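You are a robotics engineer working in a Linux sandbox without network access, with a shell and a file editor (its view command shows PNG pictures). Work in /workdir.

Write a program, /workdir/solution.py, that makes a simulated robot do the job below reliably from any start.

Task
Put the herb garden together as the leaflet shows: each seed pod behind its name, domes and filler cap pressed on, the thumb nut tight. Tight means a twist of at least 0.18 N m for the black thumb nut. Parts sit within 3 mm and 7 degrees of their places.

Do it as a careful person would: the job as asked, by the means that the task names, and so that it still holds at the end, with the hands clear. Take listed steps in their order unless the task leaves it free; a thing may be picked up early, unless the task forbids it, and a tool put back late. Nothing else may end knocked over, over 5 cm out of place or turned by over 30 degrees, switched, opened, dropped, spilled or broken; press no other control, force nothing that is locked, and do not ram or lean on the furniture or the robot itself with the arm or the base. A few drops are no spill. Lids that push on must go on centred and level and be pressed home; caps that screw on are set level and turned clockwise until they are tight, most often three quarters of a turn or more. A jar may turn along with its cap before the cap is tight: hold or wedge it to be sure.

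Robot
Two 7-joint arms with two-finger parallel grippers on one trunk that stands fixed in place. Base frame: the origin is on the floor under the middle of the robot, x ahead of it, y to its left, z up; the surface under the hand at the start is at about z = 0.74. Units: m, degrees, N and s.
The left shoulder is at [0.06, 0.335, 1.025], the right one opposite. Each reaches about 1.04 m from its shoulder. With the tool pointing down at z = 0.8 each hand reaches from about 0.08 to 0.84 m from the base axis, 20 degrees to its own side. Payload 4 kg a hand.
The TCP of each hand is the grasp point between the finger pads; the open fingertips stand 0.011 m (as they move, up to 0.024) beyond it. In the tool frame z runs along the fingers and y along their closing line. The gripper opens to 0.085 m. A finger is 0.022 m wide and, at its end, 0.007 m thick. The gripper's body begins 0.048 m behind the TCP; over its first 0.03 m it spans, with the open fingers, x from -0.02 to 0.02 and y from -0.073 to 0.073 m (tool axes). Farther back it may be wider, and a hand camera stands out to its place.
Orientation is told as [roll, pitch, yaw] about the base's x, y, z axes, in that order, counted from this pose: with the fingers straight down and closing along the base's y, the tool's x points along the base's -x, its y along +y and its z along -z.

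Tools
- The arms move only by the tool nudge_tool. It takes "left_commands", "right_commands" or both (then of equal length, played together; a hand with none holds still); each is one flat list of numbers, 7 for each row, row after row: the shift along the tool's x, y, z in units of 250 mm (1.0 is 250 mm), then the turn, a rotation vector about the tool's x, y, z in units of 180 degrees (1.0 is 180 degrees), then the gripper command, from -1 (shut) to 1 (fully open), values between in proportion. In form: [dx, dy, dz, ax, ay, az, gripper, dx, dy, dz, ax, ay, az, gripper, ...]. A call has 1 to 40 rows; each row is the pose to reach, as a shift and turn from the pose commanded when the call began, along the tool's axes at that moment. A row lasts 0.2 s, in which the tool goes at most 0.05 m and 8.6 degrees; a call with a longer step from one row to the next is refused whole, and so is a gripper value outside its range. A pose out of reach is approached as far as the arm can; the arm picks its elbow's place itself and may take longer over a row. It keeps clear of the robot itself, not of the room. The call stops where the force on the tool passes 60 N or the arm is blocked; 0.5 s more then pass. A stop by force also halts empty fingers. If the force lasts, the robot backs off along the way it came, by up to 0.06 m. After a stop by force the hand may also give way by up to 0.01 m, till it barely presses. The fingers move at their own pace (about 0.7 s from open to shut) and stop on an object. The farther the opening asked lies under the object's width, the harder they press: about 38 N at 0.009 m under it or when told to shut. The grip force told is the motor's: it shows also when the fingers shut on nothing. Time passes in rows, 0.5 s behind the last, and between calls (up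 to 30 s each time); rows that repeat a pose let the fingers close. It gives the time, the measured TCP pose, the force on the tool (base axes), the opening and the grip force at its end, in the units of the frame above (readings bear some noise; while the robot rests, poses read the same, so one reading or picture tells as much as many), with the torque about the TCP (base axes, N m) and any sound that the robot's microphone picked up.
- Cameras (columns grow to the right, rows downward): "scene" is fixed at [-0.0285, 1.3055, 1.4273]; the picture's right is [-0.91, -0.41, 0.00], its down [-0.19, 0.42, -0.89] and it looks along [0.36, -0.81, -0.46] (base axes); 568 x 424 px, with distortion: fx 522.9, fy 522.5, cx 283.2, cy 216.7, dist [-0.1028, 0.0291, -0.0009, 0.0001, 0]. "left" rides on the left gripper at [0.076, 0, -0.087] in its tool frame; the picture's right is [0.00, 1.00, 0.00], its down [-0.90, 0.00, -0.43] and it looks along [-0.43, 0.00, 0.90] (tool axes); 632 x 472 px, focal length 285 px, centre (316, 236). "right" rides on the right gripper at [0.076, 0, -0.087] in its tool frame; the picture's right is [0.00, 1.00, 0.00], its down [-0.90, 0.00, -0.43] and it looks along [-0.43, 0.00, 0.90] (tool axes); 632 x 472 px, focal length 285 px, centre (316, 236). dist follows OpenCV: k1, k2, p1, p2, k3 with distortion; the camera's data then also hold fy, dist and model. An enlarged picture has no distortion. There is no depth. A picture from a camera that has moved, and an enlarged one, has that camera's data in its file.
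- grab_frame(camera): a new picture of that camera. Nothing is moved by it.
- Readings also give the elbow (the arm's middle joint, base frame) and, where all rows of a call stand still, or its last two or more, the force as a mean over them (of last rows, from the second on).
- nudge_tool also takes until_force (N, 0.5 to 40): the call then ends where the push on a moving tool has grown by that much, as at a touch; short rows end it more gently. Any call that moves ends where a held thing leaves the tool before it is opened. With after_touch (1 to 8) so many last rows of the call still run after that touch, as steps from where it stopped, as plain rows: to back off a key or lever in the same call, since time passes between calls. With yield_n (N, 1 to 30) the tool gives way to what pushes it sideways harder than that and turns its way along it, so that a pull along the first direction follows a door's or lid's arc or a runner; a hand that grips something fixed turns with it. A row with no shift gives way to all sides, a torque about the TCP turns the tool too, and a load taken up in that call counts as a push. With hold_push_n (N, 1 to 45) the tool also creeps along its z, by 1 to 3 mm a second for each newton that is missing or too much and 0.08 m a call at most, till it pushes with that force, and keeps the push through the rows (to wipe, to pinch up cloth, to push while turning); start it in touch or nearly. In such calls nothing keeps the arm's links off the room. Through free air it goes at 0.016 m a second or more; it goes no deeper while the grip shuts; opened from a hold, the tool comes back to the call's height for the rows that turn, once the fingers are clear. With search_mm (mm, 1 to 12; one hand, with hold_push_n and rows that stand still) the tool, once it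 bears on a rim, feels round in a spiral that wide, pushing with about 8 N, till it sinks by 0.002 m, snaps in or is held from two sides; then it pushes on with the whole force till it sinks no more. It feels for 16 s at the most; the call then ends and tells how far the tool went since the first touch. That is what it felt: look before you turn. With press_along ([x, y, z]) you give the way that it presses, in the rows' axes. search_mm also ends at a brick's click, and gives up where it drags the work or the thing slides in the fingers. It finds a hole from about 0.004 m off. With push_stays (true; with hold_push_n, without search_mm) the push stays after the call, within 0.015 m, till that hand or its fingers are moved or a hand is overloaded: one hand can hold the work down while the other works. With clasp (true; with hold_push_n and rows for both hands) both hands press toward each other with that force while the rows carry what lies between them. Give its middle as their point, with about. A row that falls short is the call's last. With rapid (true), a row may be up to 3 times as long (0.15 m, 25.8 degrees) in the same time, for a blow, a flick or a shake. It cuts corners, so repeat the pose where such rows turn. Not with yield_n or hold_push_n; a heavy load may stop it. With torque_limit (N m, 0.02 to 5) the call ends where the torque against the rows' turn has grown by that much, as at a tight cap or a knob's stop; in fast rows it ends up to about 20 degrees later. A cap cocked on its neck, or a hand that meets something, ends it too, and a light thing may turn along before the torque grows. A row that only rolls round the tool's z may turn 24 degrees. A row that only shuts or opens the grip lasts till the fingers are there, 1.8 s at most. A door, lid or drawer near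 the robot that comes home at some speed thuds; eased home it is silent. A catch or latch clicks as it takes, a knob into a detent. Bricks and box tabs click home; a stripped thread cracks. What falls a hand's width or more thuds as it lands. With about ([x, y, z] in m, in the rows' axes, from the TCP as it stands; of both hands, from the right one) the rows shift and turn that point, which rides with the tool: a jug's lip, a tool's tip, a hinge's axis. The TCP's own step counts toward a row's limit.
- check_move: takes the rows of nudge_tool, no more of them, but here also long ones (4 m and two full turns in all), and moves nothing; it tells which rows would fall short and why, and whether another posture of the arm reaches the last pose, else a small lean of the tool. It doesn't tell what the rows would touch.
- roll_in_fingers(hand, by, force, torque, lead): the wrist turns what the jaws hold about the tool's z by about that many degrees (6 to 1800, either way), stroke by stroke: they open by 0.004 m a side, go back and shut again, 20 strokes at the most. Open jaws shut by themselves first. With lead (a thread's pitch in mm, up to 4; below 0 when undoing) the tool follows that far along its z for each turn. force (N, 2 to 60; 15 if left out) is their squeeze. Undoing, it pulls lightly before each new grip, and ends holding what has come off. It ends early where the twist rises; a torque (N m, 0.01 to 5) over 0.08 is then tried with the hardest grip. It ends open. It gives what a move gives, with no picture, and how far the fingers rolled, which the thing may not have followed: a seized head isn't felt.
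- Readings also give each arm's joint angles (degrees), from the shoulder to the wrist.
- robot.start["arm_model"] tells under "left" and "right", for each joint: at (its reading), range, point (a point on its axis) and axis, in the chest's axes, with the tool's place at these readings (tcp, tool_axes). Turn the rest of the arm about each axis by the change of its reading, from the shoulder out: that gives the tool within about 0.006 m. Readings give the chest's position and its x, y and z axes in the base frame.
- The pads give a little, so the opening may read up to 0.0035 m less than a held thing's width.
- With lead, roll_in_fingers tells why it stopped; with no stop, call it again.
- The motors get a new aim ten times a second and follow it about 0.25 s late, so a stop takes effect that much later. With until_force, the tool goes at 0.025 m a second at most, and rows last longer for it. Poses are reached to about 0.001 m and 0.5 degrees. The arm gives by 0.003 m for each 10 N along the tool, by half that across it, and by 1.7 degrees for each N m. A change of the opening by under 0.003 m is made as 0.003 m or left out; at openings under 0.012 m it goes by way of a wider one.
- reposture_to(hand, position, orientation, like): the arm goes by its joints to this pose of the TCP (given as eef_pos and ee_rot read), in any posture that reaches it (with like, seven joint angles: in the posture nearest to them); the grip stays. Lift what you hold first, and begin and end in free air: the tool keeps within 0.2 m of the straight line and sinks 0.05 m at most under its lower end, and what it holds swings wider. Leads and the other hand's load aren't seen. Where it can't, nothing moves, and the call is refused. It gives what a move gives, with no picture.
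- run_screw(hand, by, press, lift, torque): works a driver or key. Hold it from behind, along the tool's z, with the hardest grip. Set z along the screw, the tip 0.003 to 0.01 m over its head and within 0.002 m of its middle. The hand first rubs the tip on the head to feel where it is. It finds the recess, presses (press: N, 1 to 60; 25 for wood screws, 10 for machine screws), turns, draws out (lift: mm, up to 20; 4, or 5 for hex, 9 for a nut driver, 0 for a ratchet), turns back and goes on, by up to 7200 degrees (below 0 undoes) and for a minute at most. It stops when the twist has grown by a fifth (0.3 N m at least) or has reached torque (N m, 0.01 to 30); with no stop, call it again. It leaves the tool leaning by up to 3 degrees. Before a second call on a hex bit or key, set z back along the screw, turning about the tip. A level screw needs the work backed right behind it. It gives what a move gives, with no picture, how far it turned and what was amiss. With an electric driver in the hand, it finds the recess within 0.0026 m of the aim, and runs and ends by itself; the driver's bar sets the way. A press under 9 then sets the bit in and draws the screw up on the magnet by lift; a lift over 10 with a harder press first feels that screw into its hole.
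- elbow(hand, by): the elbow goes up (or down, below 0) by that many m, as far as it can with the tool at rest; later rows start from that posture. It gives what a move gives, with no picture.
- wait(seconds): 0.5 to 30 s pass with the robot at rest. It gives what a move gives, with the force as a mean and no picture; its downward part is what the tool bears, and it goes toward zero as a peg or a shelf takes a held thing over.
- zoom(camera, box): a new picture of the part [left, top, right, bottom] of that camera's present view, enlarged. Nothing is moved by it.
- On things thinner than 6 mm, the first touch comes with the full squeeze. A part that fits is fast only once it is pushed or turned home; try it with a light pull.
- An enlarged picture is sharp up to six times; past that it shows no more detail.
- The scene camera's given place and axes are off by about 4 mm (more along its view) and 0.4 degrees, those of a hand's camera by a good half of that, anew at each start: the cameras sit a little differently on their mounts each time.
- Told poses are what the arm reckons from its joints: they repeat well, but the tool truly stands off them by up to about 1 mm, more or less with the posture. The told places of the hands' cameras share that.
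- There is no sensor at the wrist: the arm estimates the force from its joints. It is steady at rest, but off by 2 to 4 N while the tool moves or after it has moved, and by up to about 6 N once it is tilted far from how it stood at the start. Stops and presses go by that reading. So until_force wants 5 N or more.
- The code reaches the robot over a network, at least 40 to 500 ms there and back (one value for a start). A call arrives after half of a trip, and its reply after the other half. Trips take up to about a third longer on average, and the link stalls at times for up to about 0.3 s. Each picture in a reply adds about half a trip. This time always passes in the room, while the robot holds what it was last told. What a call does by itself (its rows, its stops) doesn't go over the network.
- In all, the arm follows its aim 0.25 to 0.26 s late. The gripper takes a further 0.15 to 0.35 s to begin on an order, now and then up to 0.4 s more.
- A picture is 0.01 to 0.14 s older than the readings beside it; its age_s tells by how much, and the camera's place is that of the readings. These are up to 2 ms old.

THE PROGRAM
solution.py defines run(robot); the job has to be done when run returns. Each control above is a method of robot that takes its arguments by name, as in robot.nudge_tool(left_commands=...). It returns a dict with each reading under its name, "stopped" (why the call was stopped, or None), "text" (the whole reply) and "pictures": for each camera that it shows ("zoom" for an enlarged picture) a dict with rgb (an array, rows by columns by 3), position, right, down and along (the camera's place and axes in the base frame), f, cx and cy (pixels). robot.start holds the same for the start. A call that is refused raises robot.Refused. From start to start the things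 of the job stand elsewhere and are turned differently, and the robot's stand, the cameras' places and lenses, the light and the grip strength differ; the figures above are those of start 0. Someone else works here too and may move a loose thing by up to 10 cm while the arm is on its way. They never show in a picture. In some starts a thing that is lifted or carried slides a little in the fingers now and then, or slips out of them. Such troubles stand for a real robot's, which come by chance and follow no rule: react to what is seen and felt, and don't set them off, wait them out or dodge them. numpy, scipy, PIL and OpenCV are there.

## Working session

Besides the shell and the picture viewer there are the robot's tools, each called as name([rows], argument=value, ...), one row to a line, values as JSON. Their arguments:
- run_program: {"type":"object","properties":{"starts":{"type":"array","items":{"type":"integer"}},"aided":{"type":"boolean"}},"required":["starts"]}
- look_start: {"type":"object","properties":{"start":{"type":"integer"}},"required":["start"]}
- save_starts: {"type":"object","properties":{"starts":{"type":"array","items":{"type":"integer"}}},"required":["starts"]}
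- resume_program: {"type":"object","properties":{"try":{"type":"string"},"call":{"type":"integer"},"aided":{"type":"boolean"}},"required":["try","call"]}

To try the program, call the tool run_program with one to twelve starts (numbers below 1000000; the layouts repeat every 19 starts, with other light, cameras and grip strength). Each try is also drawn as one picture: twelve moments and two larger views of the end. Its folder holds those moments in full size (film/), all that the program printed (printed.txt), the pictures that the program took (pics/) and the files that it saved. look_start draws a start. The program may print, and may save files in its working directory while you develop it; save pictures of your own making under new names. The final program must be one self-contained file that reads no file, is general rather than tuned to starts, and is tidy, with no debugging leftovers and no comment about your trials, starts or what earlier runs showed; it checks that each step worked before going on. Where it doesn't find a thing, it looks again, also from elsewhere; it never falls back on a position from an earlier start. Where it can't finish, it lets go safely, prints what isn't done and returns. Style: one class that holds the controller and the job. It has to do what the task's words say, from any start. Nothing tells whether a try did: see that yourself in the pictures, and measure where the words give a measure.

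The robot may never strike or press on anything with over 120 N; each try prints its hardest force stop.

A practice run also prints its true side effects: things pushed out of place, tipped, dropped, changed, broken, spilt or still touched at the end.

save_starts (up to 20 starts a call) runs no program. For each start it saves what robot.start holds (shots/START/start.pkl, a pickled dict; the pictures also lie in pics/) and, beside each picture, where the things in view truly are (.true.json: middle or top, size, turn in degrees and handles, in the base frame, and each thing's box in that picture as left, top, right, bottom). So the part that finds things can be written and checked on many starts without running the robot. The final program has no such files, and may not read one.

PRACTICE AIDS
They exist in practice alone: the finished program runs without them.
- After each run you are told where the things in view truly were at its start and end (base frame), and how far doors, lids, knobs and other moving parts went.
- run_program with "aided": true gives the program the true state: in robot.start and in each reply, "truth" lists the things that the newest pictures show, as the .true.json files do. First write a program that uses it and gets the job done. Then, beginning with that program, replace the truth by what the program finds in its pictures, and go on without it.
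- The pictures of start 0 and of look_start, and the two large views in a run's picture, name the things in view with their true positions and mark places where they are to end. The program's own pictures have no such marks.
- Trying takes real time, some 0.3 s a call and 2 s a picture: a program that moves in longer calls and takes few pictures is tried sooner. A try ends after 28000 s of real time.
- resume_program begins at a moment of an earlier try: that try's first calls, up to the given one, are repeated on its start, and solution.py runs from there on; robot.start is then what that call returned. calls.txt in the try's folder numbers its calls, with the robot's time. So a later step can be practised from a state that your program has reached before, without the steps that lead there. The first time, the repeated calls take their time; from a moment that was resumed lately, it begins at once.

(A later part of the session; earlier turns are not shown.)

```bash
cd /workdir; sed -n 1,260p src/e_job.py
```

```text
    # ---------------------------------------------------------------- planning

    def grasp(self, part, turn, lean):
        """The tool's pose that holds a part, with the jaws at this turn and leaning about their line."""
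        grip = GRIPS[part.kind]
        tip = self.fingertip(grip.width)
        if self.upright(part.pose):
            angle = np.radians(lean)
            bite = (grip.pinch[2] - grip.tip - 11 * abs(np.sin(angle))) / np.cos(angle)
            return part.pose @ self.tool_pose(*grip.pinch, 0, lean, turn) @ self.frame(z=bite - tip)
        pose = part.pose @ self.tool_pose(0, 0, max(grip.pinch[2] - 8, 13), 0, lean, turn) @ self.frame(z=5 - tip)
        floor = self.apply(part.pose, self.skin(part.kind))[:, 2].min()
        return self.shifted(pose, z=max(0, floor + 2 - self.bottom(pose, self.hand_boxes(grip.width)[:1])))

    def awkwardness(self, hand, pose, climb):
        return self.strain(hand, pose) + self.strain(hand, self.shifted(pose, z=climb))

    def crowding(self, cloud, pose, gaps, least=3.5):
        room = min(self.room(cloud, pose, self.hand_boxes(gap), .5) for gap in gaps)
        room = min(room, self.bottom(pose, self.hand_boxes(0)[10:]) - TABLE - 10)
        return np.inf if room < least else 30 / room - 1

    def plan_put(self, hand, part, hold, place, swing):
        """The cost and turn of the best way to set a held part into a place."""
        if place.kind == 'nut' and place.base and hold[2, 2] > -.995:
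            return np.inf, None
        width, cloud = GRIPS[part.kind].width, self.obstacles(part)
        options = []
        for turn in place.turns:
            pose = self.seat(place, turn) @ np.linalg.inv(hold)
            aim = 300 if place.kind == 'nut' and place.base else swing
            options.append((self.awkwardness(hand, pose, place.entry + 15)
                            + abs(self.swing(hand, pose) - aim) / 90, turn, pose))
        best = np.inf, None
        for cost, turn, pose in sorted(options, key=lambda option: option[0]):
            if cost < best[0]:
                cost += self.crowding(cloud, pose, (width, width + RELEASE), 1 if self.held[hand] else 3.5)
                best = min(best, (cost, turn), key=lambda option: option[0])
        return best

    def plan_pick(self, part, place, hands=HANDS):
        """The best hand, turn, lean and opening to take a part with for a place, or None."""
        grip, cloud = GRIPS[part.kind], self.obstacles(part)
        options = []
        leans, ways = LEANS, product(grip.turns, LEANS)
        if not self.upright(part.pose):
            leans = RAISING_LEANS if self.upright(place.pose) else LAYING_LEANS
            ways = [way for lean in leans for way in ((0, -lean), (180, lean))]
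        for hand, (turn, lean) in product(hands, ways):
            pose = self.grasp(part, turn, lean)
            cost = (self.awkwardness(hand, pose, 50) + abs(abs(lean) - leans[0]) / 5 + (hand != self.working)
                    + abs(self.swing(hand, pose) - self.swing(hand, self.tool(hand))) / 120
                    + 8 * (part.kind == 'hood' and turn != grip.turns[0]))
            options.append(Record(hand=hand, turn=turn, lean=lean, pose=pose, cost=cost, place=place))
        best, hopeless = Record(cost=np.inf), set()
        for option in sorted(options, key=lambda option: option.cost):
            if option.cost >= best.cost:
                break
            family = option.hand, option.lean, part.kind in ROUND or option.turn
            if family in hopeless:
                continue
            crowding, option.opening = min(
                (self.crowding(cloud, option.pose, (grip.width, grip.width + spare)) + extra, grip.width + spare)
                for spare, extra in ((16, 0), (9, 2)))
            option.cost += crowding
            if option.cost < best.cost:
                cost, _ = self.plan_put(option.hand, part, np.linalg.inv(option.pose) @ part.pose, place,
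                                        self.swing(option.hand, option.pose))
                if cost == np.inf:
                    hopeless.add(family)
                option.cost += cost
                best = min(best, option, key=lambda option: option.cost)
        return best if best.cost < np.inf else None

    def plan(self, part, place):
        """The plan to take a part to its place or, if one grip won't do, to a resting place; or None."""
        direct = (self.upright(part.pose) or part.kind == 'post') and self.plan_pick(part, place)
        return direct or next(filter(None, (self.plan_pick(part, spot) for spot in self.resting_places(part))), None)

    def seat(self, place, turn):
        base = place.base.pose if place.base else np.eye(4)
        if place.kind == 'nut' and place.base:
            return self.frame(*self.apply(base, place.pose[:3, 3]), yaw=turn)
        return base @ place.pose @ self.frame(yaw=turn)

    def free_spots(self, part, stances):
        """Places on the mat where a part has room in one of these stances; those that both hands reach first."""
        things, skin = KDTree(self.obstacles(part)[:, :2]), self.skin(part.kind)[::7]
        spots = np.array([spot for spot in product(range(280, 700, 20), range(-500, 501, 20))
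                          if cv2.pointPolygonTest(self.mat, spot, True) > 50], float)
        far = np.max([np.linalg.norm(spots - shoulder[:2], axis=1) for shoulder in SHOULDERS.values()], axis=0)
        handy = -np.maximum(far - 660, 0) / 2 - abs(spots[:, 0] - 480) / 20
        options = []
        for stance in stances:
            foot = spots[:, None] + self.apply(stance, skin)[:, :2]
            free = np.minimum(things.query(foot, distance_upper_bound=70)[0].min(axis=1), 70)
            inside = foot[..., 0].min(axis=1) - self.mat[:, 0].min()
            worth = free + handy + 50 * np.minimum(np.minimum(free, inside) - 15, 0)
            for _ in range(3):
                best = worth.argmax()
                options.append((worth[best], self.shifted(stance, *spots[best], TABLE)))
                worth[np.linalg.norm(spots - spots[best], axis=1) < 100] = -np.inf
        return [Record(kind=part.kind, base=None, pose=pose, entry=20,
                       turns=ANY_TURN if part.kind in ROUND and self.upright(pose) else (0,))
                for _, pose in sorted(options, key=lambda option: -option[0])]

    def resting_places(self, part):
        """Where to put a part down or change the grip on it: upright if that can be done, else on its side."""
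        if part.kind in LARGE:
            return self.free_spots(part, [self.frame(yaw=yaw) for yaw in range(0, 360, 30)])[:18]
        if part.kind == 'post':
            standing = [Record(kind='post', base=None, pose=self.shifted(self.part('holder').pose, z=HOLDER_FLOOR),
                               entry=HOLDER_TOP - HOLDER_FLOOR, turns=GRIPS['post'].turns)]
        else:
            standing = self.free_spots(part, [self.frame()])
        return standing + self.free_spots(part, [self.frame(yaw=yaw) @ self.lying(part.kind) for yaw in (70, 290)])

    # ---------------------------------------------------------------- handling

    def approach(self, part, place):
        """Brings a hand's open fingers just over a part; returns the plan for it, or None if it has moved."""
        plan = self.plan(part, place)
        if plan is None:
            self.make_room(part)
            return None
        hand, by_head = plan.hand, part.kind == 'post' and self.upright(part.pose)
        lookout = self.shifted(plan.pose, z=45) @ self.frame(-50 * by_head)
        self.travel(hand, self.above(hand, lookout, plan.opening), plan.opening)
        for allowed in (6, 3):
            before = part.pose
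            if by_head:
                if not self.locate_top(hand, part):
                    raise self.Setback('the post is no longer where it was')
            else:
                view = self.look(hand)
                if not self.locate(part, view):
                    self.relocate(part, view)
                    return None
            if np.linalg.norm(part.pose[:3, 3] - before[:3, 3]) > allowed:
                return None
            if allowed == 6:
                plan.pose = self.grasp(part, plan.turn, plan.lean)
                top = max(self.apply(part.pose, body.corners)[:, 2].max() for body in self.shapes[part.kind])
                low = self.bottom(plan.pose, self.hand_boxes(plan.opening))
                self.descend(hand, self.shifted(plan.pose, z=top + 8 - low))
        return plan

    def make_room(self, part):
        """Moves aside a small loose part that stands in the way of the fingers."""
        tree = KDTree(self.apply(part.pose, self.skin(part.kind)))
        near = [(tree.query(self.apply(other.pose, self.skin(other.kind)))[0].min(), other) for other in self.parts
                if other.kind in ROUND and not other.place and other is not part]
        for distance, other in sorted(near, key=lambda option: option[0]):
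            spot = self.resting_places(other)[0]
            if distance < 60 and self.plan(other, spot):
                hand, spot = self.pick(other, spot)
                self.insert(hand, spot)
                self.release(hand, spot)
                return
        raise self.Setback(f'no hand can get at the {part.kind}')

    def pick(self, part, place):
        """Takes a part for a place. Returns the hand and the place it can bring the part to."""
        plan = next(filter(None, (self.approach(part, place) for _ in range(7))), None)
        if plan is None:
            raise self.Setback(f'the {part.kind} could not be measured')
        hand, grip = plan.hand, GRIPS[part.kind]
        if self.lower(hand, plan.pose) > 2.5 and self.lower(hand, plan.pose) > 2.5:
            raise self.Setback(f'the fingers met something on their way round the {part.kind}')
        self.grip(hand, grip.width - grip.squeeze)
        if not -4 < self.gap(hand) - grip.width < 2.5 or self.state[hand + '_grip_force'] < 5:
            self.grip(hand, plan.opening)
            raise self.Setback(f'the fingers did not get hold of the {part.kind}')
        hold = np.linalg.inv(self.tool(hand)) @ part.pose
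        hold[1, 3] -= self.apply(hold, grip.pinch)[1]
        origin = Record(kind=part.kind, base=None, pose=part.pose, entry=HOLDER_TOP, turns=(0,))
        self.held[hand] = Record(part=part, pose=hold, gap=self.gap(hand), origin=origin)
        return hand, plan.place

    def descend(self, hand, goal):
        """Goes across at the present height, then down to the goal."""
        start = self.tool(hand)
        corner = self.within_reach(hand, self.shifted(goal, z=max(0, start[2, 3] - goal[2, 3])))
        path = self.line(hand, start, corner, 25)
        if np.linalg.norm(corner[:2, 3] - start[:2, 3]) > 10:
            path.append(corner)
        self.follow(hand, path + [self.within_reach(hand, pose) for pose in self.line(hand, corner, goal, 18)])

    def aim(self, hand, place):
        """Measures the held part and its place from close by; returns the tool's pose that seats it."""
        hold = self.held[hand]
        for _ in range(4):
            cost, turn = self.plan_put(hand, hold.part, hold.pose, place, self.swing(hand, self.tool(hand)))
            if turn is None:
                raise self.Setback(f'the {place.kind} cannot be brought to its place as it is held')
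            planned = self.seat(place, turn) @ np.linalg.inv(hold.pose)
            aside, height = {'deck': (45, 150), 'hood': (45, 10), 'nut': (70, 10)}.get(place.kind, (50, 10))
            lookout = self.shifted(planned, z=place.entry + height) @ self.frame(-aside)
            self.travel(hand, self.above(hand, lookout, self.gap(hand)))
            view = self.look(hand)
            self.locate_held(hand, view)
            if place.base and not self.locate_trough(view, by_deck=place.on == 'deck'):
                self.relocate_trough(self.overview(HANDS[hand == 'left'], SURVEY_SPOTS[:2] + OTHER_SPOTS[1:2]))
                continue
            if place.base and place.on in ('post', 'hood') and not self.locate_top(hand, place.base):
                continue
            hold.seat = self.seat(place, turn)
            goal = hold.seat @ np.linalg.inv(hold.pose)
            if np.linalg.norm(goal[:3, 3] - planned[:3, 3]) < 10:
                return goal
        raise self.Setback(f'the place of the {place.kind} could not be measured')

    def insert(self, hand, place):
        """Brings the held part into its place, feeling for the way if it catches on a rim.

        The hood would swing in the fingers under that push, so it is lifted and aimed anew instead.
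        """
        for _ in range(4):
            goal = self.aim(hand, place)
            self.travel(hand, self.shifted(goal, z=place.entry + 16))
            self.move(hand, self.shifted(goal, z=place.entry + 7))
            leeway = max(min(place.entry / 2, 4), place.entry / 4) + 2
            goal = self.shifted(goal, z=-2)
            if self.lower(hand, goal) < leeway:
                return
            if place.kind != 'hood':
                self.push(hand, 10, 2, search_mm=4)
                if self.lower(hand, self.shifted(self.tool(hand), z=goal[2, 3] - self.tool(hand)[2, 3])) < leeway:
                    return
        raise self.Setback(f'the {place.kind} did not go into its place')

    def release(self, hand, place):
        """Opens the fingers round the held part, which now stands at this place."""
        hold, self.held[hand] = self.held[hand], None
        hold.part.pose = self.shifted(hold.seat, *(self.tool(hand) @ hold.pose - hold.seat)[:2, 3])
        if place.base:
            hold.part.place, place.part = place, hold.part
            self.settle()
        self.grip(hand, GRIPS[place.kind].width + RELEASE)

    def reach_over(self, hand, point, opening):
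        """Brings the fingertips, pointing down and at this opening, over a point; returns the pose that touches it."""
        yaw = self.heading(-self.tool(hand)[:3, 0])
        touch = self.tool_pose(*point + (0, 0, self.fingertip(opening)), yaw=yaw)
        over = self.shifted(touch, z=20)
        if np.linalg.norm((touch - self.tool(hand))[:2, 3]) < 25:
            self.move(hand, self.shifted(self.tool(hand), z=(over - self.tool(hand))[2, 3]))
        else:
            self.travel(hand, self.above(hand, over, max(opening, self.gap(hand))))
        self.grip(hand, opening)
        self.descend(hand, self.shifted(touch, z=10))
        return touch

    def press_home(self, place):
        """Presses on top of a part with the shut fingers till it snaps in."""
        hand, part = place.hand, place.part
        top = max(body.corners[:, 2].max() for body in self.shapes[part.kind])
        for _ in range(3):
            touch = self.reach_over(hand, self.apply(part.pose, (0, 0, top)), 0)
            if self.lower(hand, self.shifted(touch, z=-4)) < 14:
```

```bash
cd /workdir; sed -n 260,500p src/e_job.py; cat src/z_dev.py src/x_drop.py src/x_run.py mk.sh
```

```text
            if self.lower(hand, self.shifted(touch, z=-4)) < 14:
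                self.push(hand, 45, 12)
            if self.snaps > place.snaps:
                return
            self.inspect(hand, part)
        print(f'The {part.kind} was pressed and is seen in its place, but no snap was heard.')

    def draw_near(self, hand):
        """Slides the trough, by the handle of the deck in it, to where the hands reach all its places."""
        trough = self.part('trough')
        needs = [('right', (*hole, 170)) for hole in PLANT_HOLES]
        needs += [('left', (*FILLER_HOLE, 170)), ('left', (*DIPSTICK_HOLE, 190)), ('left', (0, SOCKET_Y, 260))]
        cloud = self.obstacles(trough)
        boxes = np.array([[body.corners.min(axis=0), body.corners.max(axis=0)] for body in self.shapes['trough']])

        def shortfall(shift):
            """How far places lie beyond both hands, and beyond the hand on their parts' side."""
            both = usual = 0
            for side, spot in needs:
                pose = self.tool_pose(*self.apply(trough.pose, spot) + (*shift, 0))
                excess = {arm: np.linalg.norm(self.wrist(arm, pose)) - FARTHEST for arm in HANDS}
                both, usual = max(both, min(excess.values()) + 25), max(usual, excess[side] + 15)
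            return 20 * both + 3 * usual

        def room(shift):
            return self.room(cloud, self.shifted(trough.pose, *shift), boxes)

        shifts = np.array(list(product(range(0, -280, -10), range(-180, 181, 10))), float)
        costs = [shortfall(shift) + np.linalg.norm(shift) for shift in shifts]
        least, best = min(room((0, 0)) - 1, 12), (np.inf, None)
        for cost, shift in sorted(zip(costs, shifts), key=lambda option: option[0]):
            if cost < best[0] and room(shift) > least:
                cost += 4 * max(0, least + 13 - room(shift))
                if cost < best[0] and all(room(shift * share) > least for share in np.linspace(0, 1, 8)):
                    best = cost, shift
        if best[1].any():
            trough.pose = self.shifted(trough.pose, *best[1])
            self.move(hand, self.shifted(self.tool(hand), *best[1]), 10)

    def turn(self, hand, angle, opening, sink=0., step=24., **options):
        count = int(np.ceil(abs(angle) / step))
        rows = [((0, 0, sink * share), (0, 0, angle * share), opening) for share in np.arange(1, count + 1) / count]
        return self.nudge(hand, rows, **options)

    def resists(self, hand):
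        """Twists the nut on with the hardest grip and tells if it took a tight nut's twist.

        The arm's own reckoning of the torque drifts, so the twist is what drops away as the fingers open.
        """
        width = GRIPS['nut'].width
        self.grip(hand, width - 12)
        self.turn(hand, 20, width - 12, step=4)
        torque = self.state[hand + '_wrist_torque'][2]
        self.grip(hand, width + 12)
        return torque - self.state[hand + '_wrist_torque'][2] > TIGHT

    def tighten(self, place):
        """Runs the nut down the stud, with a grip so light that it slips when the nut seats, then tightens it."""
        hand, width = place.hand, GRIPS['nut'].width
        light, wide = width - 4, width + 12
        grip_point = self.apply(place.part.pose, (0, 0, 3.5))
        height = grip_point[2] + self.fingertip(width)
        if np.linalg.norm((self.tool(hand)[:3, 3] - grip_point)[:2]) > 25:
            touch = self.reach_over(hand, grip_point + (0, 0, 20), wide)
            self.lower(hand, self.shifted(touch, z=height + 3 - touch[2, 3]))
        resisted = 0
        for stroke in range(16):
            self.grip(hand, wide)
            sink = min(self.tool(hand)[2, 3] - height, 2)
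            self.turn(hand, self.swing(hand, self.tool(hand)) - 330, wide, sink)
            self.grip(hand, light)
            if abs(self.gap(hand) - width) > 2:
                self.forget(place.part)
                raise self.Setback('the nut came off the stud')
            self.turn(hand, 260, light)
            resisted = resisted + 1 if stroke > 4 and self.resists(hand) else 0
            if resisted == 2:
                return
        raise self.Setback('the nut did not get tight')

    def straighten(self, hood):
        """Turns the hood back in line with the trough, as the nut drags it round by its play."""
        plan, grip = self.plan_pick(hood, hood.place), GRIPS['hood']
        if plan is None:
            raise self.Setback('no hand can get at the hood')
        hand = plan.hand
        for attempt in range(3):
            self.travel(hand, self.above(hand, self.shifted(plan.pose, z=90), plan.opening), plan.opening)
            pose, askew = self.locate_hood(hood, self.look(hand))
            self.spy(hand) #DEV
            if abs(askew) < (1.7, 1.7, 3.5)[attempt]:
                return
            goal = self.grasp(Record(kind='hood', pose=pose), plan.turn, plan.lean)
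            self.descend(hand, self.shifted(goal, z=25))
            if self.lower(hand, goal) > 2.5:
                raise self.Setback('the fingers met something on their way round the hood')
            self.grip(hand, grip.width - grip.squeeze)
            axis = self.frame(*self.apply(pose, (0, HUB_Y, 0)))
            turns = np.linspace(0, -askew - np.sign(askew) * (POST_TWIST + attempt), 6)[1:]
            self.follow(hand, [axis @ self.frame(yaw=turn) @ np.linalg.inv(axis) @ self.tool(hand) for turn in turns])
            self.grip(hand, plan.opening)
        raise self.Setback('the hood stays askew')

    def bring(self, place):
        """Fetches a part and sets it into its place, by way of the table if one grip won't do."""
        for _ in range(5):
            loose = [part for part in self.parts if part.kind == place.kind and not part.place]
            if not loose:
                raise self.Setback(f'no {place.kind} was found')
            hand, goal = self.pick(min(loose, key=lambda part: (self.upright(part.pose), part.pose[0, 3])), place)
            place.hand, place.snaps = hand, self.snaps
            self.insert(hand, goal)
            if goal is place:
                break
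            self.release(hand, goal)
        else:
            raise self.Setback(f'no hand can bring the {place.kind} to its place')
        if place.kind == 'deck':
            self.draw_near(hand)
        elif place.kind in SNAP_ON and self.snaps == place.snaps:
            self.push(hand, 22)
        elif place.kind == 'nut':
            self.turn(hand, self.swing(hand, self.tool(hand)) - 45, self.opening[hand], step=20, hold_push_n=5)
            place.pose = self.frame(0, HUB_Y, HUB_TOP)
        self.release(hand, place)

    def install(self, place):
        """Does one step of the leaflet, or what is left of it."""
        place.base = self.part(place.on)
        if not place.part:
            self.bring(place)
        if place.kind in SNAP_ON and self.snaps == place.snaps:
            self.press_home(place)
        elif place.kind == 'nut':
            self.tighten(place)
        self.inspect(place.hand, place.part)
        if place.kind == 'nut':
            self.straighten(place.base)

    def inspect(self, hand, part):
        """Makes sure that a part sits in its place, with a look from the side if one from above leaves doubt."""
        top = max(self.apply(part.pose, body.corners)[:, 2].max() for body in self.shapes[part.kind])
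        if np.linalg.norm((self.tool(hand) - part.pose)[:2, 3]) < 60:
            self.rise(hand, 45)
            if self.is_seated(part, self.look(hand)):
                return
        for swing, height in ((180, 70), (90, 110), (270, 110)):
            spot = np.r_[part.pose[:2, 3], top + height]
            pose = self.tool_pose(*spot, yaw=self.heading(spot - SHOULDERS[hand]) + swing) @ self.frame(-30)
            self.travel(hand, self.above(hand, pose, WIDEST), WIDEST)
            if self.is_seated(part, self.look(hand)):
                return
        self.forget(part)
        raise self.Setback(f'the {part.kind} is not seen in its place')

    # ---------------------------------------------------------------- the job

    def read_labels(self, views):
        """The herb that each plant hole is labelled with."""
        deck, votes = self.part('deck'), np.zeros((len(PLANT_HOLES), len(HERBS)))
        for (row, (x, _)), view in product(enumerate(PLANT_HOLES), views):
            spots = [(x + dx, LABEL_Y + dy, DECK_TOP) for dx, dy in product(range(-22, 23, 4), (-5, 0, 5))]
            classes = self.classes_at(view, self.project(view, self.apply(deck.pose, spots)))
            votes[row] += [np.count_nonzero(classes & colour) for colour in HERBS.values()]
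        return [list(HERBS)[column] for column in linear_sum_assignment(-votes)[1]]

    def places(self, herbs):
        """The leaflet's steps, in its order. `entry` is how deep a part goes in once it meets its place."""
        def place(kind, base, x, y, z, entry, turns=ANY_TURN):
            return Record(kind=kind, on=base, base=None, part=None, pose=self.frame(x, y, z), entry=entry, turns=turns)

        return [
            place('deck', 'trough', 0, 0, DECK_FOOT, 8, (0,)),
            *[place('basket', 'deck', *hole, DECK_TOP - 40, 40) for hole in PLANT_HOLES],
            *[place(herb, 'deck', *hole, DECK_TOP - 24, 40) for herb, hole in zip(herbs, PLANT_HOLES)],
            *[place('dome', 'deck', *hole, DECK_TOP + 9, 7) for hole in PLANT_HOLES],
            place('cap', 'deck', *FILLER_HOLE, DECK_TOP - 8, 8),
            place('dipstick', 'deck', *DIPSTICK_HOLE, DECK_TOP - 50.5, 50),
            place('post', 'trough', 0, SOCKET_Y, POST_FOOT, RIM - POST_FOOT, (0, 90, 180, 270)),
            place('hood', 'post', 0, -HUB_Y, SHOULDER, STUD_TOP - SHOULDER, (0,)),
            place('nut', 'hood', 0, HUB_Y, HUB_TOP + 6, 5)]

    def let_go(self):
        """Sets down what a hand holds and lifts the working hand clear."""
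        for hand, hold in self.held.items():
            if hold:
                place = next((spot for spot in self.resting_places(hold.part)
                              if self.plan_put(hand, hold.part, hold.pose, spot, 180)[1] is not None), hold.origin)
                self.insert(hand, place)
                self.release(hand, place)
        if self.working:
            self.grip(self.working, min(self.gap(self.working) + RELEASE, WIDEST))
            self.rise(self.working, 30)

    def recover(self):
        """Frees the hands after a setback and takes stock anew of all that is not yet in its place."""
        self.let_go()
        views = self.overview('right', SURVEY_SPOTS) + self.overview('left', SURVEY_SPOTS)
        self.relocate_trough(views)
        self.parts = [part for part in self.parts if part.place or part.kind == 'trough']
        self.complete(views, KIT, upset=True)

    def persist(self, task, remedy):
        """Runs a task, and again after the remedy whenever it meets with a setback."""
        for attempt in range(1, ATTEMPTS + 1):
            try:
                if attempt > 1:
                    remedy()
                return task()
            except self.Setback as setback:
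                if attempt == ATTEMPTS:
                    raise
                print(f'Trying again, as {setback}.')

    def run(self):
        done = 0
        self.steps = self.places(HERBS)
        try:
            self.steps = self.places(self.read_labels(self.persist(self.survey, lambda: None)))
            for place in self.steps:
                self.persist(lambda: self.install(place), self.recover)
                done += 1
        except self.Setback as setback:
            print(f'Giving up, as {setback}. Not done:', ', '.join(place.kind for place in self.steps[done:]))
        else:
            print('The herb garden is put together.')
        try:
            self.persist(self.withdraw, lambda: None)
        except self.Setback as setback:
            print(f'The hands could not be cleared, as {setback}.')

    def withdraw(self):
        if any(self.held.values()):
            self.let_go()
        if self.working:
            self.park(self.working)


def run(robot):
    HerbGarden(robot).run()


import pickle, time, traceback, warnings; warnings.simplefilter('ignore')
class Dev(HerbGarden):
    n=0
    def __init__(s,robot):
        s.logf=open('log.txt','w'); s.T0=time.time(); s.truths={}; s.tag=''; s.ncall=0
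        super().__init__(robot)
    def log(s,*a): print(f"{s.state['t']:.0f} c{s.ncall}",*a,file=s.logf,flush=True)
    def call(s,control,**kw):
        s.ncall+=1
        try: r=super().call(control,**kw)
        except s.Setback as e: s.log('REFUSED',e); raise
        heard=[l for l in r['text'].split('\n') if l.startswith('heard')]
        if control=='nudge_tool':
            h='left' if 'left_commands' in kw else 'right'; o={k:v for k,v in kw.items() if 'commands' not in k and k!='press_along'}
            s.log('  .',h[0],len(kw[h+'_commands'])//7,o or '',(np.array(r[h+'_eef_pos'])*1000).round(1).tolist(),r[h+'_ee_rot'],'F',r[h+'_ft_force'],'Tz',r[h+'_wrist_torque'][2],'g',round(r[h+'_finger_gap']*1000,1),r[h+'_grip_force'],'q7',r[h+'_joint angles'][6],(r['stopped'] or '')[:110],heard or '')
        return r
    def make_view(s,hand,picture):
        v=super().make_view(hand,picture); v.n=s.n
        d=dict(picture); d['jpg']=cv2.imencode('.png',d.pop('rgb'))[1]
        hold=s.held[hand]
        pickle.dump(dict(hand=hand,picture=d,state={k:x for k,x in s.state.items() if k not in('pictures','arm_model')},mount=s.mount,tag=s.tag,mat=dict(s.mat_colour),
            parts=[(p.kind,p.pose,bool(p.place)) for p in s.parts],hold=hold and (hold.part.kind,hold.pose)),open(f'v{s.n:03d}.pkl','wb'))
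        s.log('view',s.n,hand,s.tag); s.n+=1
        return v
    def spy(s,hand):
        T={t['name'].split()[-1]:t for t in s.state.get('truth',[])}
        s.log('SPY',*[f"{k}{[round(x*1000) for x in T[k]['centre']]} y{T[k]['yaw']} t{T[k]['tilt']}" for k in('trough','post','hood','nut') if k in T])
def ps(p): return np.r_[p[:3,3],Rotation.from_matrix(p[:3,:3]).as_euler('xyz',degrees=True)].round(1).tolist()
def wrap(name,show=lambda s,a,r:''):
    f=getattr(HerbGarden,name)
    def w(s,*a,**k):
        old,s.tag=s.tag,name; t=time.time()
        try: r=f(s,*a,**k)
        except Exception as e: s.log(name,'RAISED',repr(e)[:150]); raise
        finally: s.tag=old
        s.log(name,show(s,a,r),f'({time.time()-t:.0f}s)'); return r
    setattr(Dev,name,w)
def tru(s,part):
    c=[t for t in s.state.get('truth',[]) if part.kind in t['name']]
    if not c: return ''
    top=np.vstack([b.corners for b in s.shapes[part.kind]]); mid=s.apply(part.pose,(top.max(0)+top.min(0))/2)
    t=min(c,key=lambda t:np.linalg.norm(np.array(t['centre'])*1000-mid))
    return f"err{(mid-np.array(t['centre'])*1000).round(1).tolist()} yaw{t['yaw']} tilt{t['tilt']}"
wrap('survey',lambda s,a,r:([(p.kind,ps(p.pose)) for p in s.parts],s.missing(),{h:ps(m) for h,m in s.mount.items()}))
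wrap('plan_pick',lambda s,a,r:(a[0].kind,r and (r.hand,r.turn,r.lean,r.opening,round(float(r.cost),1),'' if r.place.base else ps(r.place.pose))))
wrap('locate',lambda s,a,r:(a[0].kind,bool(r),s.scores,ps(a[0].pose),tru(s,a[0])))
wrap('relocate',lambda s,a,r:(a[0].kind,ps(a[0].pose),tru(s,a[0])))
wrap('locate_held',lambda s,a,r:(ps(s.held[a[0]].pose),tru(s,s.held[a[0]].part)))
wrap('locate_top',lambda s,a,r:(a[1].kind,r,s.scores,ps(a[1].pose),tru(s,a[1])))
wrap('locate_trough',lambda s,a,r:(r,s.scores,ps(s.part('trough').pose),tru(s,s.part('trough'))))
wrap('relocate_trough',lambda s,a,r:(s.scores,ps(s.part('trough').pose),tru(s,s.part('trough'))))
wrap('is_seated',lambda s,a,r:(a[0].kind,bool(r),s.scores.tolist(),tru(s,a[0])))
wrap('locate_hood',lambda s,a,r:(round(float(r[1]),1),s.scores.tolist()))
wrap('resists',lambda s,a,r:r)
wrap('recover',lambda s,a,r:(s.missing(),[(p.kind,ps(p.pose),tru(s,p)) for p in s.parts if not p.place and(not s.upright(p.pose) or p.pose[2,3]>750)]))
wrap('install',lambda s,a,r:a[0].kind+' ================')
for n in('make_room','let_go','inspect','pick','aim','insert','draw_near','tighten','press_home','straighten'): wrap(n)
KINDS=('deck','basket','basil','dome','cap','dipstick','post','hood','nut')
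class Drop(Dev):
    dropped=()
    def places(s,h):
        P=Dev.places(s,h); col=list(h).index('basil')
        return [p for p in P if p.kind in KINDS and (p.kind not in('basket','dome') or p.pose[0,3]==PLANT_HOLES[col][0])]
    def nudge(s,hand,rows,**o):
        hold=s.held[hand]
        if hold and hold.part.kind not in s.dropped and len(rows)>7 and not o:
            k=hold.part.kind; s.dropped+=(k,); n=int(np.random.default_rng(int(s.state['t']*100)).integers(1,5))
            if k in('deck','hood'): n=1
            s.log('DROP',k,n); s.held[hand]=None; w=GRIPS[k].width
            Dev.nudge(s,hand,[(a,b,c if i<n else w+10) for i,(a,b,c) in enumerate(rows[:n+4])])
            s.held[hand]=hold; s.grip(hand,w-5)
            s.held[hand]=None; s.forget(hold.part); raise s.Setback('drop test')
        return Dev.nudge(s,hand,rows,**o)
    def persist(s,task,remedy):
        try: return Dev.persist(s,task,remedy)
        except s.Setback as e: print('SKIP',e); s.log('SKIP',e)
    def let_go(s):
        Dev.let_go(s)
def run(robot):
    g=Drop(robot)
    try: g.run()
    except Exception:
        g.log(traceback.format_exc()); print(traceback.format_exc()[-150:])
def run(robot):
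    g=Dev(robot)
    try: g.run()
    except Exception:
        g.log(traceback.format_exc()); print(traceback.format_exc()[-150:])
cd /workdir/src; cat a_head.py b_see.py c_find.py d_move.py e_job.py "$@" > ../solution.py
```

```bash
cd /workdir; cat src/b_see.py; cat ed.py lg.sh ev.sh vw.py
```

```text
    # ---------------------------------------------------------------- seeing

    @staticmethod
    def project(view, points):
        local = (points - view.pose[:3, 3]) @ view.pose[:3, :3]
        return view.centre + view.focal * local[..., :2] / np.maximum(local[..., 2:], 5)

    @staticmethod
    def classes_at(view, pixels):
        rows, columns = view.classes.shape
        u = np.clip(np.rint(pixels[..., 0]), 0, columns - 1).astype(int)
        v = np.clip(np.rint(pixels[..., 1]), 0, rows - 1).astype(int)
        return view.classes[v, u]

    def make_view(self, hand, picture):
        """Sorts a picture's pixels by colour, with the green mat as the reference."""
        rgb = cv2.GaussianBlur(picture['rgb'].astype(np.float32), (0, 0), .7) + 4
        sample = np.log(rgb[::4, ::4].reshape(-1, 3))
        red, blue = (sample[:, 1:2] - sample[:, ::2]).T
        mat = sample[(blue > .17) & (red > 0) & (red + blue > .3) & (sample[:, 1] > 3.9)]
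        if len(mat) > 3000 or hand not in self.mat_colour:
            self.mat_colour[hand] = np.median(mat, axis=0)
        ratio = np.log(rgb) - self.mat_colour[hand]
        light = ratio.mean(axis=2)
        a, b = ratio[..., 0] - ratio[..., 1] - .16, ratio[..., 2] - ratio[..., 1] - .17
        chroma, hue = np.hypot(a, b), np.degrees(np.arctan2(b, a))

        def tinted(middle, spread, least, most=9.):
            return (abs((hue - middle + 180) % 360 - 180) < spread) & (chroma > least) & (chroma < most)

        lit = light > -1
        rules = {
            MAT: tinted(-133, 28, .13, .42) & (light > -1.3),
            PALE: (chroma < .13) & (light > -.3) | (chroma < .18) & (light > 0) & (a > -.04),
            BLACK: (light < -1.3) | (light < -.03) & (chroma < .14) | (light < -.8) & (a > -.08),
            BROWN: tinted(-35, 40, .13) & (light < -.1),
            WOOD: tinted(-55, 18, .25, .68) & lit,
            CLEAR: (b - a > .08) & (chroma < .4) & (light > .1),
            BLUE: tinted(133, 25, .3), PURPLE: tinted(56, 22, .25) & lit,
            RED: tinted(-5, 20, .4) & lit, ORANGE: tinted(-54, 16, .62) & lit,
            YELLOW: tinted(-83, 12, .45) & lit, GREEN: tinted(-128, 20, .42) & lit}
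        classes = np.full(light.shape, SEEN, np.uint16)
        for colour, mask in rules.items():
            classes[mask] |= colour
        classes[[0, 1, -2, -1]] = classes[:, [0, 1, -2, -1]] = 0
        grey = rgb.mean(axis=2)
        told = np.eye(4)
        told[:3] = np.column_stack([picture['right'], picture['down'], picture['along'],
                                    1000 * np.asarray(picture['position'])])
        view = Record(hand=hand, told=told, pose=told @ self.mount[hand], tool=self.tool(hand),
                      focal=picture['f'], centre=np.array([picture['cx'], picture['cy']]) - .5,
                      classes=classes,
                      shades=np.dstack([grey, 1.5 * (rgb[..., 0] - rgb[..., 1]),
                                        1.5 * (rgb[..., 2] - rgb[..., 1])]))
        for box in self.hand_boxes(self.gap(hand))[:11]:
            corners = np.array(list(product(*box.T)))
            self.blank(view, self.apply(view.tool, corners), SEEN, 0)
        return view

    def blank(self, view, corners, colours, new_class):
        """Gives the pixels of these colours inside a body's outline another class."""
        distance = (corners - view.pose[:3, 3]) @ view.pose[:3, 2]
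        if distance.max() > 5:
            mask = np.zeros(view.classes.shape, np.uint8)
            hull = cv2.convexHull(np.rint(self.project(view, corners)).astype(np.int32))
            cv2.fillConvexPoly(mask, hull, 1)
            cv2.polylines(mask, [hull], True, 1, int(3 * view.focal / max(distance.mean(), 60)) + 2)
            view.classes[(mask > 0) & (view.classes & colours > 0)] = new_class

    def without(self, view, parts, by_colour=False):
        """A copy of a view in which these parts count neither for nor against anything."""
        view = Record(**{**vars(view), 'classes': view.classes.copy()})
        for part in parts:
            for body in self.shapes[part.kind]:
                colours = body.colours if by_colour and body.colours else SEEN
                self.blank(view, self.apply(part.pose, body.corners), colours, COVERED)
        return view

    def outline(self, shape, pose, view, spacing=2.5):
        """Points on a shape's outline in a view, their outward normals and the colours inside."""
        eye = view.pose[:3, 3]
        loops = []
        for body in shape:
            corners = self.apply(pose, body.corners)
            order = cv2.convexHull(self.project(view, corners).astype(np.float32), returnPoints=False)
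            loop = corners[order[:, 0]]
            normals = np.cross(np.roll(loop, -1, axis=0) - loop, loop - eye)
            normals /= np.linalg.norm(normals, axis=1, keepdims=True) + 1e-9
            loops.append((loop, normals))
        rows = []
        for index, (body, (loop, normals)) in enumerate(zip(shape, loops)):
            length = np.linalg.norm(np.roll(loop, -1, axis=0) - loop, axis=1).sum()
            points, edge = self.resample(loop, np.clip(spacing, length / 160, length / 32))
            keep = np.ones(len(points), bool)
            for other, (_, walls) in enumerate(loops):
                in_front = other > body.on if body.on is not None else other != index
                if in_front and shape[other].on is None:
                    keep &= ((points - eye) @ walls.T).max(axis=1) > (.4 if other < index else -.2)
            rows.append((points[keep], normals[edge][keep], np.full(keep.sum(), body.colours),
                         np.full(keep.sum(), index)))
        return [np.concatenate(column) for column in zip(*rows)]

    def edges(self, shape, pose, view, reach):
        """Looks across a shape's outline for edges: how far off they are and how strong."""
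        points, normals, colours, _ = self.outline(shape, pose, view)
        total = len(points)
        seen = self.classes_at(view, self.project(view, points)) & SEEN > 0
        points, normals, colours = points[seen], normals[seen], colours[seen, None]
        if len(points) < 8:
            return None
        pixel = np.median((points - view.pose[:3, 3]) @ view.pose[:3, 2]) / view.focal
        step = max(.5 * pixel, reach / 40)
        side = max(2, round(max(1.5 * pixel, 1.) / step))
        count = int(reach / step) + 2 * side + 1
        offsets = step * np.arange(-count, count + 1)
        pixels = self.project(view, points[:, None] + offsets[:, None] * normals[:, None])
        shades = cv2.remap(view.shades, pixels.astype(np.float32), None, cv2.INTER_LINEAR,
                           borderMode=cv2.BORDER_REPLICATE)
        slope = np.linalg.norm(np.roll(shades, -1, axis=1) - np.roll(shades, 1, axis=1), axis=2)
        before, after = np.roll(slope, 1, axis=1), np.roll(slope, -1, axis=1)
        peak = (slope > before) & (slope >= after)
        peak[:, :side + 1] = peak[:, -side - 1:] = False
        offsets = offsets + step * (after - before) / np.maximum(4 * slope - 2 * before - 2 * after, 1e-6) * peak
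        classes = self.classes_at(view, pixels)
        inside, outside = np.roll(classes, side, axis=1), np.roll(classes, -side, axis=1)
        fitting = (colours == 0) | (inside & colours > 0) & (outside & colours == 0)
        contrast = slope * max(1., pixel / step) / 2
        strength = peak * (classes & SEEN > 0) * (.25 + .75 * fitting) * contrast ** 2 / (contrast ** 2 + 40)
        return Record(points=points, normals=normals, offsets=offsets, strength=strength,
                      pixel=pixel, total=total)

    def fit(self, shape, pose, views, slack, reach=6., about=None):
        """Moves a shape until its outline lies on the edges in the views.

        `slack` tells how far it may shift along and turn round the axes of the frame `about`.
        The result's `match` is the share of the visible outline that has found an edge,
        and `sharp` the mean strength of these edges.
        """
        about = self.frame(*pose[:3, 3]) if about is None else about
        slack = np.maximum(slack, 1e-4) * np.r_[1, 1, 1, np.radians([1, 1, 1])]
        axes, change = about[:3, :3], np.zeros(6)
        result = Record(pose=pose)
        for widths in ((reach / 2, reach / 2, reach / 3), (reach / 4, reach / 6, 0), (0, 0, 0)):
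            found = [self.edges(shape, result.pose, view, max(3 * widths[0], 3)) for view in views]
            if not any(found):
                return Record(pose=pose, match=0., shown=0., count=0, sharp=0.)
            pivot, step = about[:3, 3] + axes @ change[:3], np.zeros(6)
            for width in np.repeat(widths, 2):
                stiffness, pull = np.diag(slack ** -2), -change / slack ** 2
                for seen in filter(None, found):
                    sigma = max(width, .45, .7 * seen.pixel)
                    rates = np.hstack([seen.normals @ axes, np.cross(seen.points - pivot, seen.normals) @ axes])
                    near = seen.strength * np.exp(-.5 * ((seen.offsets - (rates @ step)[:, None]) / sigma) ** 2)
                    support = near.sum(axis=1)
                    seen.weight, seen.best = support / (support + .12), near.max(axis=1)
                    seen.target = (near * seen.offsets).sum(axis=1) / (support + 1e-9)
                    trust = seen.weight / max(seen.pixel, .6) ** 2
                    stiffness += rates.T @ (trust[:, None] * rates)
                    pull += rates.T @ (trust * seen.target)
                step = np.linalg.solve(stiffness, pull)
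            change += step
            move = self.frame(*change[:3], *np.degrees(change[3:]))
            weights = np.concatenate([seen.weight for seen in found if seen])
            result = Record(pose=about @ move @ np.linalg.inv(about) @ pose,
                            match=np.mean(weights > .5), count=np.sum(weights > .5),
                            sharp=np.concatenate([seen.best for seen in found if seen]).mean(),
                            shown=max(len(seen.points) / seen.total for seen in found if seen))
        return result

    def fit_around(self, shape, pose, view, slack, spread, step=2, pivot=(0, 0, 0)):
        """The best of the fits begun on a grid round a pose, for shapes with many close edges."""
        starts = [self.shifted(pose, x, y) for x, y in product(np.arange(-spread, spread + 1, step), repeat=2)]
        results = [self.fit(shape, start, [view], slack, 1.25 * step, start @ self.frame(*pivot)) for start in starts]
        return max(results, key=lambda result: result.sharp - np.linalg.norm(result.pose - pose) / (25 * spread + 1))

    def likeness(self, shape, pose, view):
        """How well the colours inside and outside a shape's outline agree with it (1 at best)."""
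        points, normals, colours, owner = self.outline(shape, pose, view)
        pixel = np.linalg.norm(points - view.pose[:3, 3], axis=1, keepdims=True) / view.focal
        inside = self.classes_at(view, self.project(view, points - np.clip(2.5 * pixel, 2.5, 5) * normals))
        outside = self.classes_at(view, self.project(view, points + np.clip(2 * pixel, 3.5, 5) * normals))
        agree = np.where(inside & colours, 1., np.where(inside & MAT, -1., -.3)) - (outside & colours > 0)
        counts = (inside & SEEN > 0) & (colours > 0)
        sums, totals = (np.bincount(owner, values * counts, len(shape)) for values in (agree, 1))
        weights = np.sqrt(totals) * [1 if body.on is None else .5 for body in shape]
        return (weights * sums / (totals + 1)).sum() / (weights.sum() + .5)

    def find_mat(self, views):
        """The outline of the mat that covers the table."""
        cell = 10
        xs, ys = (np.arange(low, high, cell) for low, high in WORKSPACE)
        grid = np.stack([*np.meshgrid(xs, ys), np.full((len(ys), len(xs)), TABLE)], axis=-1)
        seen = np.array([self.classes_at(view, self.project(view, grid)) for view in views])
        green = np.uint8(np.count_nonzero(seen & MAT, axis=0) > np.count_nonzero(seen, axis=0) / 2)
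        count, labels = cv2.connectedComponents(cv2.morphologyEx(green, cv2.MORPH_OPEN, np.ones((3, 3))))
        if count < 2:
            raise self.Setback('the mat was not found')
        largest = labels == 1 + np.bincount(labels.ravel())[1:].argmax()
        return cv2.convexHull(np.float32(grid[largest][:, :2]))[:, 0]

    def proposals(self, shape, stances, views, area, cell):
        """Likely poses of a shape within a polygon: its top view is slid over the views' evidence."""
        border = max(abs(body.corners[:, :2]).max() for body in shape) + 20
        corner = area.min(axis=0) - border
        xs, ys = (np.arange(low, high, cell) for low, high in zip(corner, area.max(axis=0) + border))
        grid = np.stack([*np.meshgrid(xs, ys, indexing='ij'), np.zeros((len(xs), len(ys)))], axis=-1)
        allowed = np.zeros(grid.shape[:2], np.uint8)
        cv2.fillConvexPoly(allowed, np.int32((area - corner)[:, ::-1] / cell), 1)
        above = Record(pose=self.frame(0, 0, 5000, 180), focal=5000., centre=np.zeros(2))
        classes, evidence = {}, {}

        def plan(level, colours):
            if level not in classes:
                classes[level] = np.array([self.classes_at(view, self.project(view, grid + (0, 0, level)))
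                                           for view in views])
            if (level, colours) not in evidence:
                seen = classes[level]
                votes = np.where(seen & colours, 1., np.where(seen & MAT, -1., -.4 * (seen & SEEN > 0)))
                evidence[level, colours] = np.float32(votes.sum(axis=0) / ((seen > 0).sum(axis=0) + .3))
            return evidence[level, colours]

        scores = []
        for stance in stances:
            points, normals, colours, _ = self.outline(shape, stance, above, cell)
            levels = TABLE + np.rint((points[:, 2] - TABLE) / (2 * cell)) * 2 * cell
            half = int(abs(points[:, :2]).max() / cell) + 3
            score = np.zeros(grid.shape[:2], np.float32)
            for level, colour in set(zip(levels[colours > 0], colours[colours > 0])):
                chosen = (levels == level) & (colours == colour)
                kernel = np.zeros((2 * half + 1,) * 2, np.float32)
                for offset, vote in ((-.75 * cell, .6), (1.5 * cell, -.4)):
                    cells = np.rint((points + offset * normals)[chosen, :2] / cell).astype(int) + half
                    np.add.at(kernel, tuple(cells.T), vote / (colours > 0).sum())
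                score += cv2.filter2D(plan(level, colour), -1, kernel, borderType=cv2.BORDER_CONSTANT)
            scores.append(score * allowed)
        scores, poses = np.array(scores), []
        while len(poses) < 5 and scores.max() > .15:
            best, i, j = np.unravel_index(scores.argmax(), scores.shape)
            poses.append(self.shifted(stances[best], xs[i], ys[j]))
            alike = [np.trace(stance[:3, :3].T @ stances[best][:3, :3]) > 2.5 for stance in stances]
            scores[alike, max(i - 5, 0):i + 6, max(j - 5, 0):j + 6] = 0
        return poses

def sub(f,a,b,n=1):
    f='src/'+{'a':'a_head','b':'b_see','c':'c_find','d':'d_move','e':'e_job','z':'z_dev'}[f]+'.py'
    s=open(f).read(); assert s.count(a)==n,(f,a,s.count(a)); open(f,'w').write(s.replace(a,b))
def meth(f,name,text):
    import re
    f='src/'+{'a':'a_head','b':'b_see','c':'c_find','d':'d_move','e':'e_job','z':'z_dev'}[f]+'.py'
    s=open(f).read(); i=s.index(f'    def {name}(')
    m=re.compile(r'\n(?=    def |    @|    # ---|\ndef |\Z)').search(s,i)
    j=m.end()
    if s[:i].endswith('    @staticmethod\n'): i-=len('    @staticmethod\n')
    open(f,'w').write(s[:i]+(text.strip('\n')+'\n\n' if text.strip() else '')+s[j:])
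# lg.sh run start from to
awk -v a=$3 -v b=$4 '{c=substr($2,2)+0} c>=a&&c<=b' runs/$(printf %03d $1)_start$2/log.txt | sed 's/F \[\([^,]*\), \([^,]*\), \([^]]*\)\]/F \1 \2 \3/; s/stopped in row \([0-9]*\) ([a-z]* hand): /@\1 /; s/the force on the tool changed.*/TOUCH/; s/, / /g; s/ q7 [-0-9.]*//; s/ Tz [-0-9.]*//; s/until_force/uf/; s/ ([0-9]*s)$//' | tr -d "'[]{}" | grep -v 'c[0-9]* \(aim\|pick\|insert\) *$' | cut -d' ' -f2- | cut -c1-${5:-150}
# ev.sh run start from to [width]
awk -v a=$3 -v b=$4 '{c=substr($2,2)+0} c>=a&&c<=b' runs/$(printf %03d $1)_start$2/log.txt | grep -v '  \. \|locate_trough (True\|relocate_trough\| view \| aim  \| pick  \| insert  \| inspect  \|let_go  \|None) (\|install RAISED\|insert RAISED\|pick RAISED\|resists' | sed 's/, / /g; s/ ([0-9]*s)$//; s/\.\([0-9]\) / /g; s/-0 /0 /g; s/Setback//; s/ =*$//' | tr -d "'[]{}()" | cut -d' ' -f2- | cut -c1-${5:-130}
from tp import *
import sys
# vw.py run start:view ... [scale]
ims=[]; run=int(sys.argv[1])
for a in sys.argv[2:]:
    s,n=map(int,a.split(':')); g=G(s%19); v=load(run,s,n,g,True); d=v.d
    items=[(k if not(k=='deck' and pl) else 'seated deck',p) for k,p,pl in d['parts'] if not(d['hold'] and k==d['hold'][0] and not pl and KIT.get(k,1)==1) and k!='leaflet']
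    if d['hold']: items.append((d['hold'][0],v.tool@d['hold'][1]))
    items=[(k,p) for k,p in items if ((p[:3,3]-v.pose[:3,3])@v.pose[:3,2])>20]
    im=cv2.resize(draw(g,v,items,1.5),(948,708)); cv2.putText(im,f"{a} {d['tag']}",(5,700),0,.8,(255,255,255),2); ims.append(im)
n=len(ims); tile(ims,1 if n==1 else 2 if n<5 else 3,sc=1 if n<3 else .8 if n<5 else .62)
```

```bash
cd /workdir; for s in 20 23 37; do echo == $s; cat runs/019_start$s/printed.txt | cut -c1-150 | head -60; done
```

```text
== 20
Trying again, as the deck slipped out of the fingers.
Trying again, as the basket slipped out of the fingers.
Trying again, as the dome slipped out of the fingers.
Trying again, as the right arm fell short of its goal.
Trying again, as the right arm fell short of its goal.
SKIP the dome is not seen in its place
Trying again, as the cap slipped out of the fingers.
Trying again, as the fingers did not get hold of the cap.
Trying again, as the fingers did not get hold of the cap.
SKIP the fingers did not get hold of the cap
Trying again, as the dipstick slipped out of the fingers.
Trying again, as no dipstick was found.
Trying again, as no dipstick was found.
SKIP no dipstick was found
Trying again, as the post slipped out of the fingers.
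Trying again, as the post is no longer where it was.
Trying again, as the post is no longer where it was.
Trying again, as the hood slipped out of the fingers.
Trying again, as the nut slipped out of the fingers.
Trying again, as the nut did not go into its place.
Trying again, as the nut did not go into its place.
SKIP the nut did not go into its place
The herb garden is put together.
== 23
Trying again, as the deck slipped out of the fingers.
Trying again, as the basket slipped out of the fingers.
Trying again, as the basil slipped out of the fingers.
Trying again, as the dome slipped out of the fingers.
Trying again, as the dome could not be measured.
Trying again, as the dome did not go into its place.
Trying again, as the cap slipped out of the fingers.
Trying again, as the cap did not go into its place.
Trying again, as the cap is not seen in its place.
SKIP the cap did not go into its place
Trying again, as the dipstick slipped out of the fingers.
Trying again, as no hand can get at the dipstick.
Trying again, as no hand can get at the dipstick.
SKIP no hand can get at the dipstick
Trying again, as the post slipped out of the fingers.
Trying again, as the post is no longer where it was.
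Trying again, as the post is no longer where it was.
SKIP no hand can bring the post to its place
Trying again, as the hood slipped out of the fingers.
Trying again, as no hand can bring the hood to its place.
Trying again, as no hand can bring the hood to its place.
SKIP no hand can bring the hood to its place
Trying again, as the nut slipped out of the fingers.
Trying again, as the nut came off the stud.
Trying again, as no hand can get at the nut.
SKIP no hand can get at the nut
The herb garden is put together.
== 37
Trying again, as the deck was not seen well enough to calibrate on.
Trying again, as the deck slipped out of the fingers.
Trying again, as the basket slipped out of the fingers.
Trying again, as the basil slipped out of the fingers.
Trying again, as no hand can get at the basil.
Trying again, as no hand can get at the basil.
SKIP no hand can get at the basil
Trying again, as the dome slipped out of the fingers.
Trying again, as the cap slipped out of the fingers.
Trying again, as the dipstick slipped out of the fingers.
Trying again, as the dipstick is no longer where it was.
Trying again, as the post slipped out of the fingers.
Trying again, as no hand can bring the post to its place.
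Trying again, as the place of the post could not be measured.
Trying again, as the hood slipped out of the fingers.
Trying again, as the nut slipped out of the fingers.
Trying again, as the nut slipped out of the fingers.
Trying again, as the right arm fell short of its goal.
SKIP the right arm fell short of its goal
The herb garden is put together.
Trying again, as the right arm fell short of its goal.
Trying again, as the right arm fell short of its goal.
Trying again, as the right arm fell short of its goal.
SKIP the right arm fell short of its goal
```

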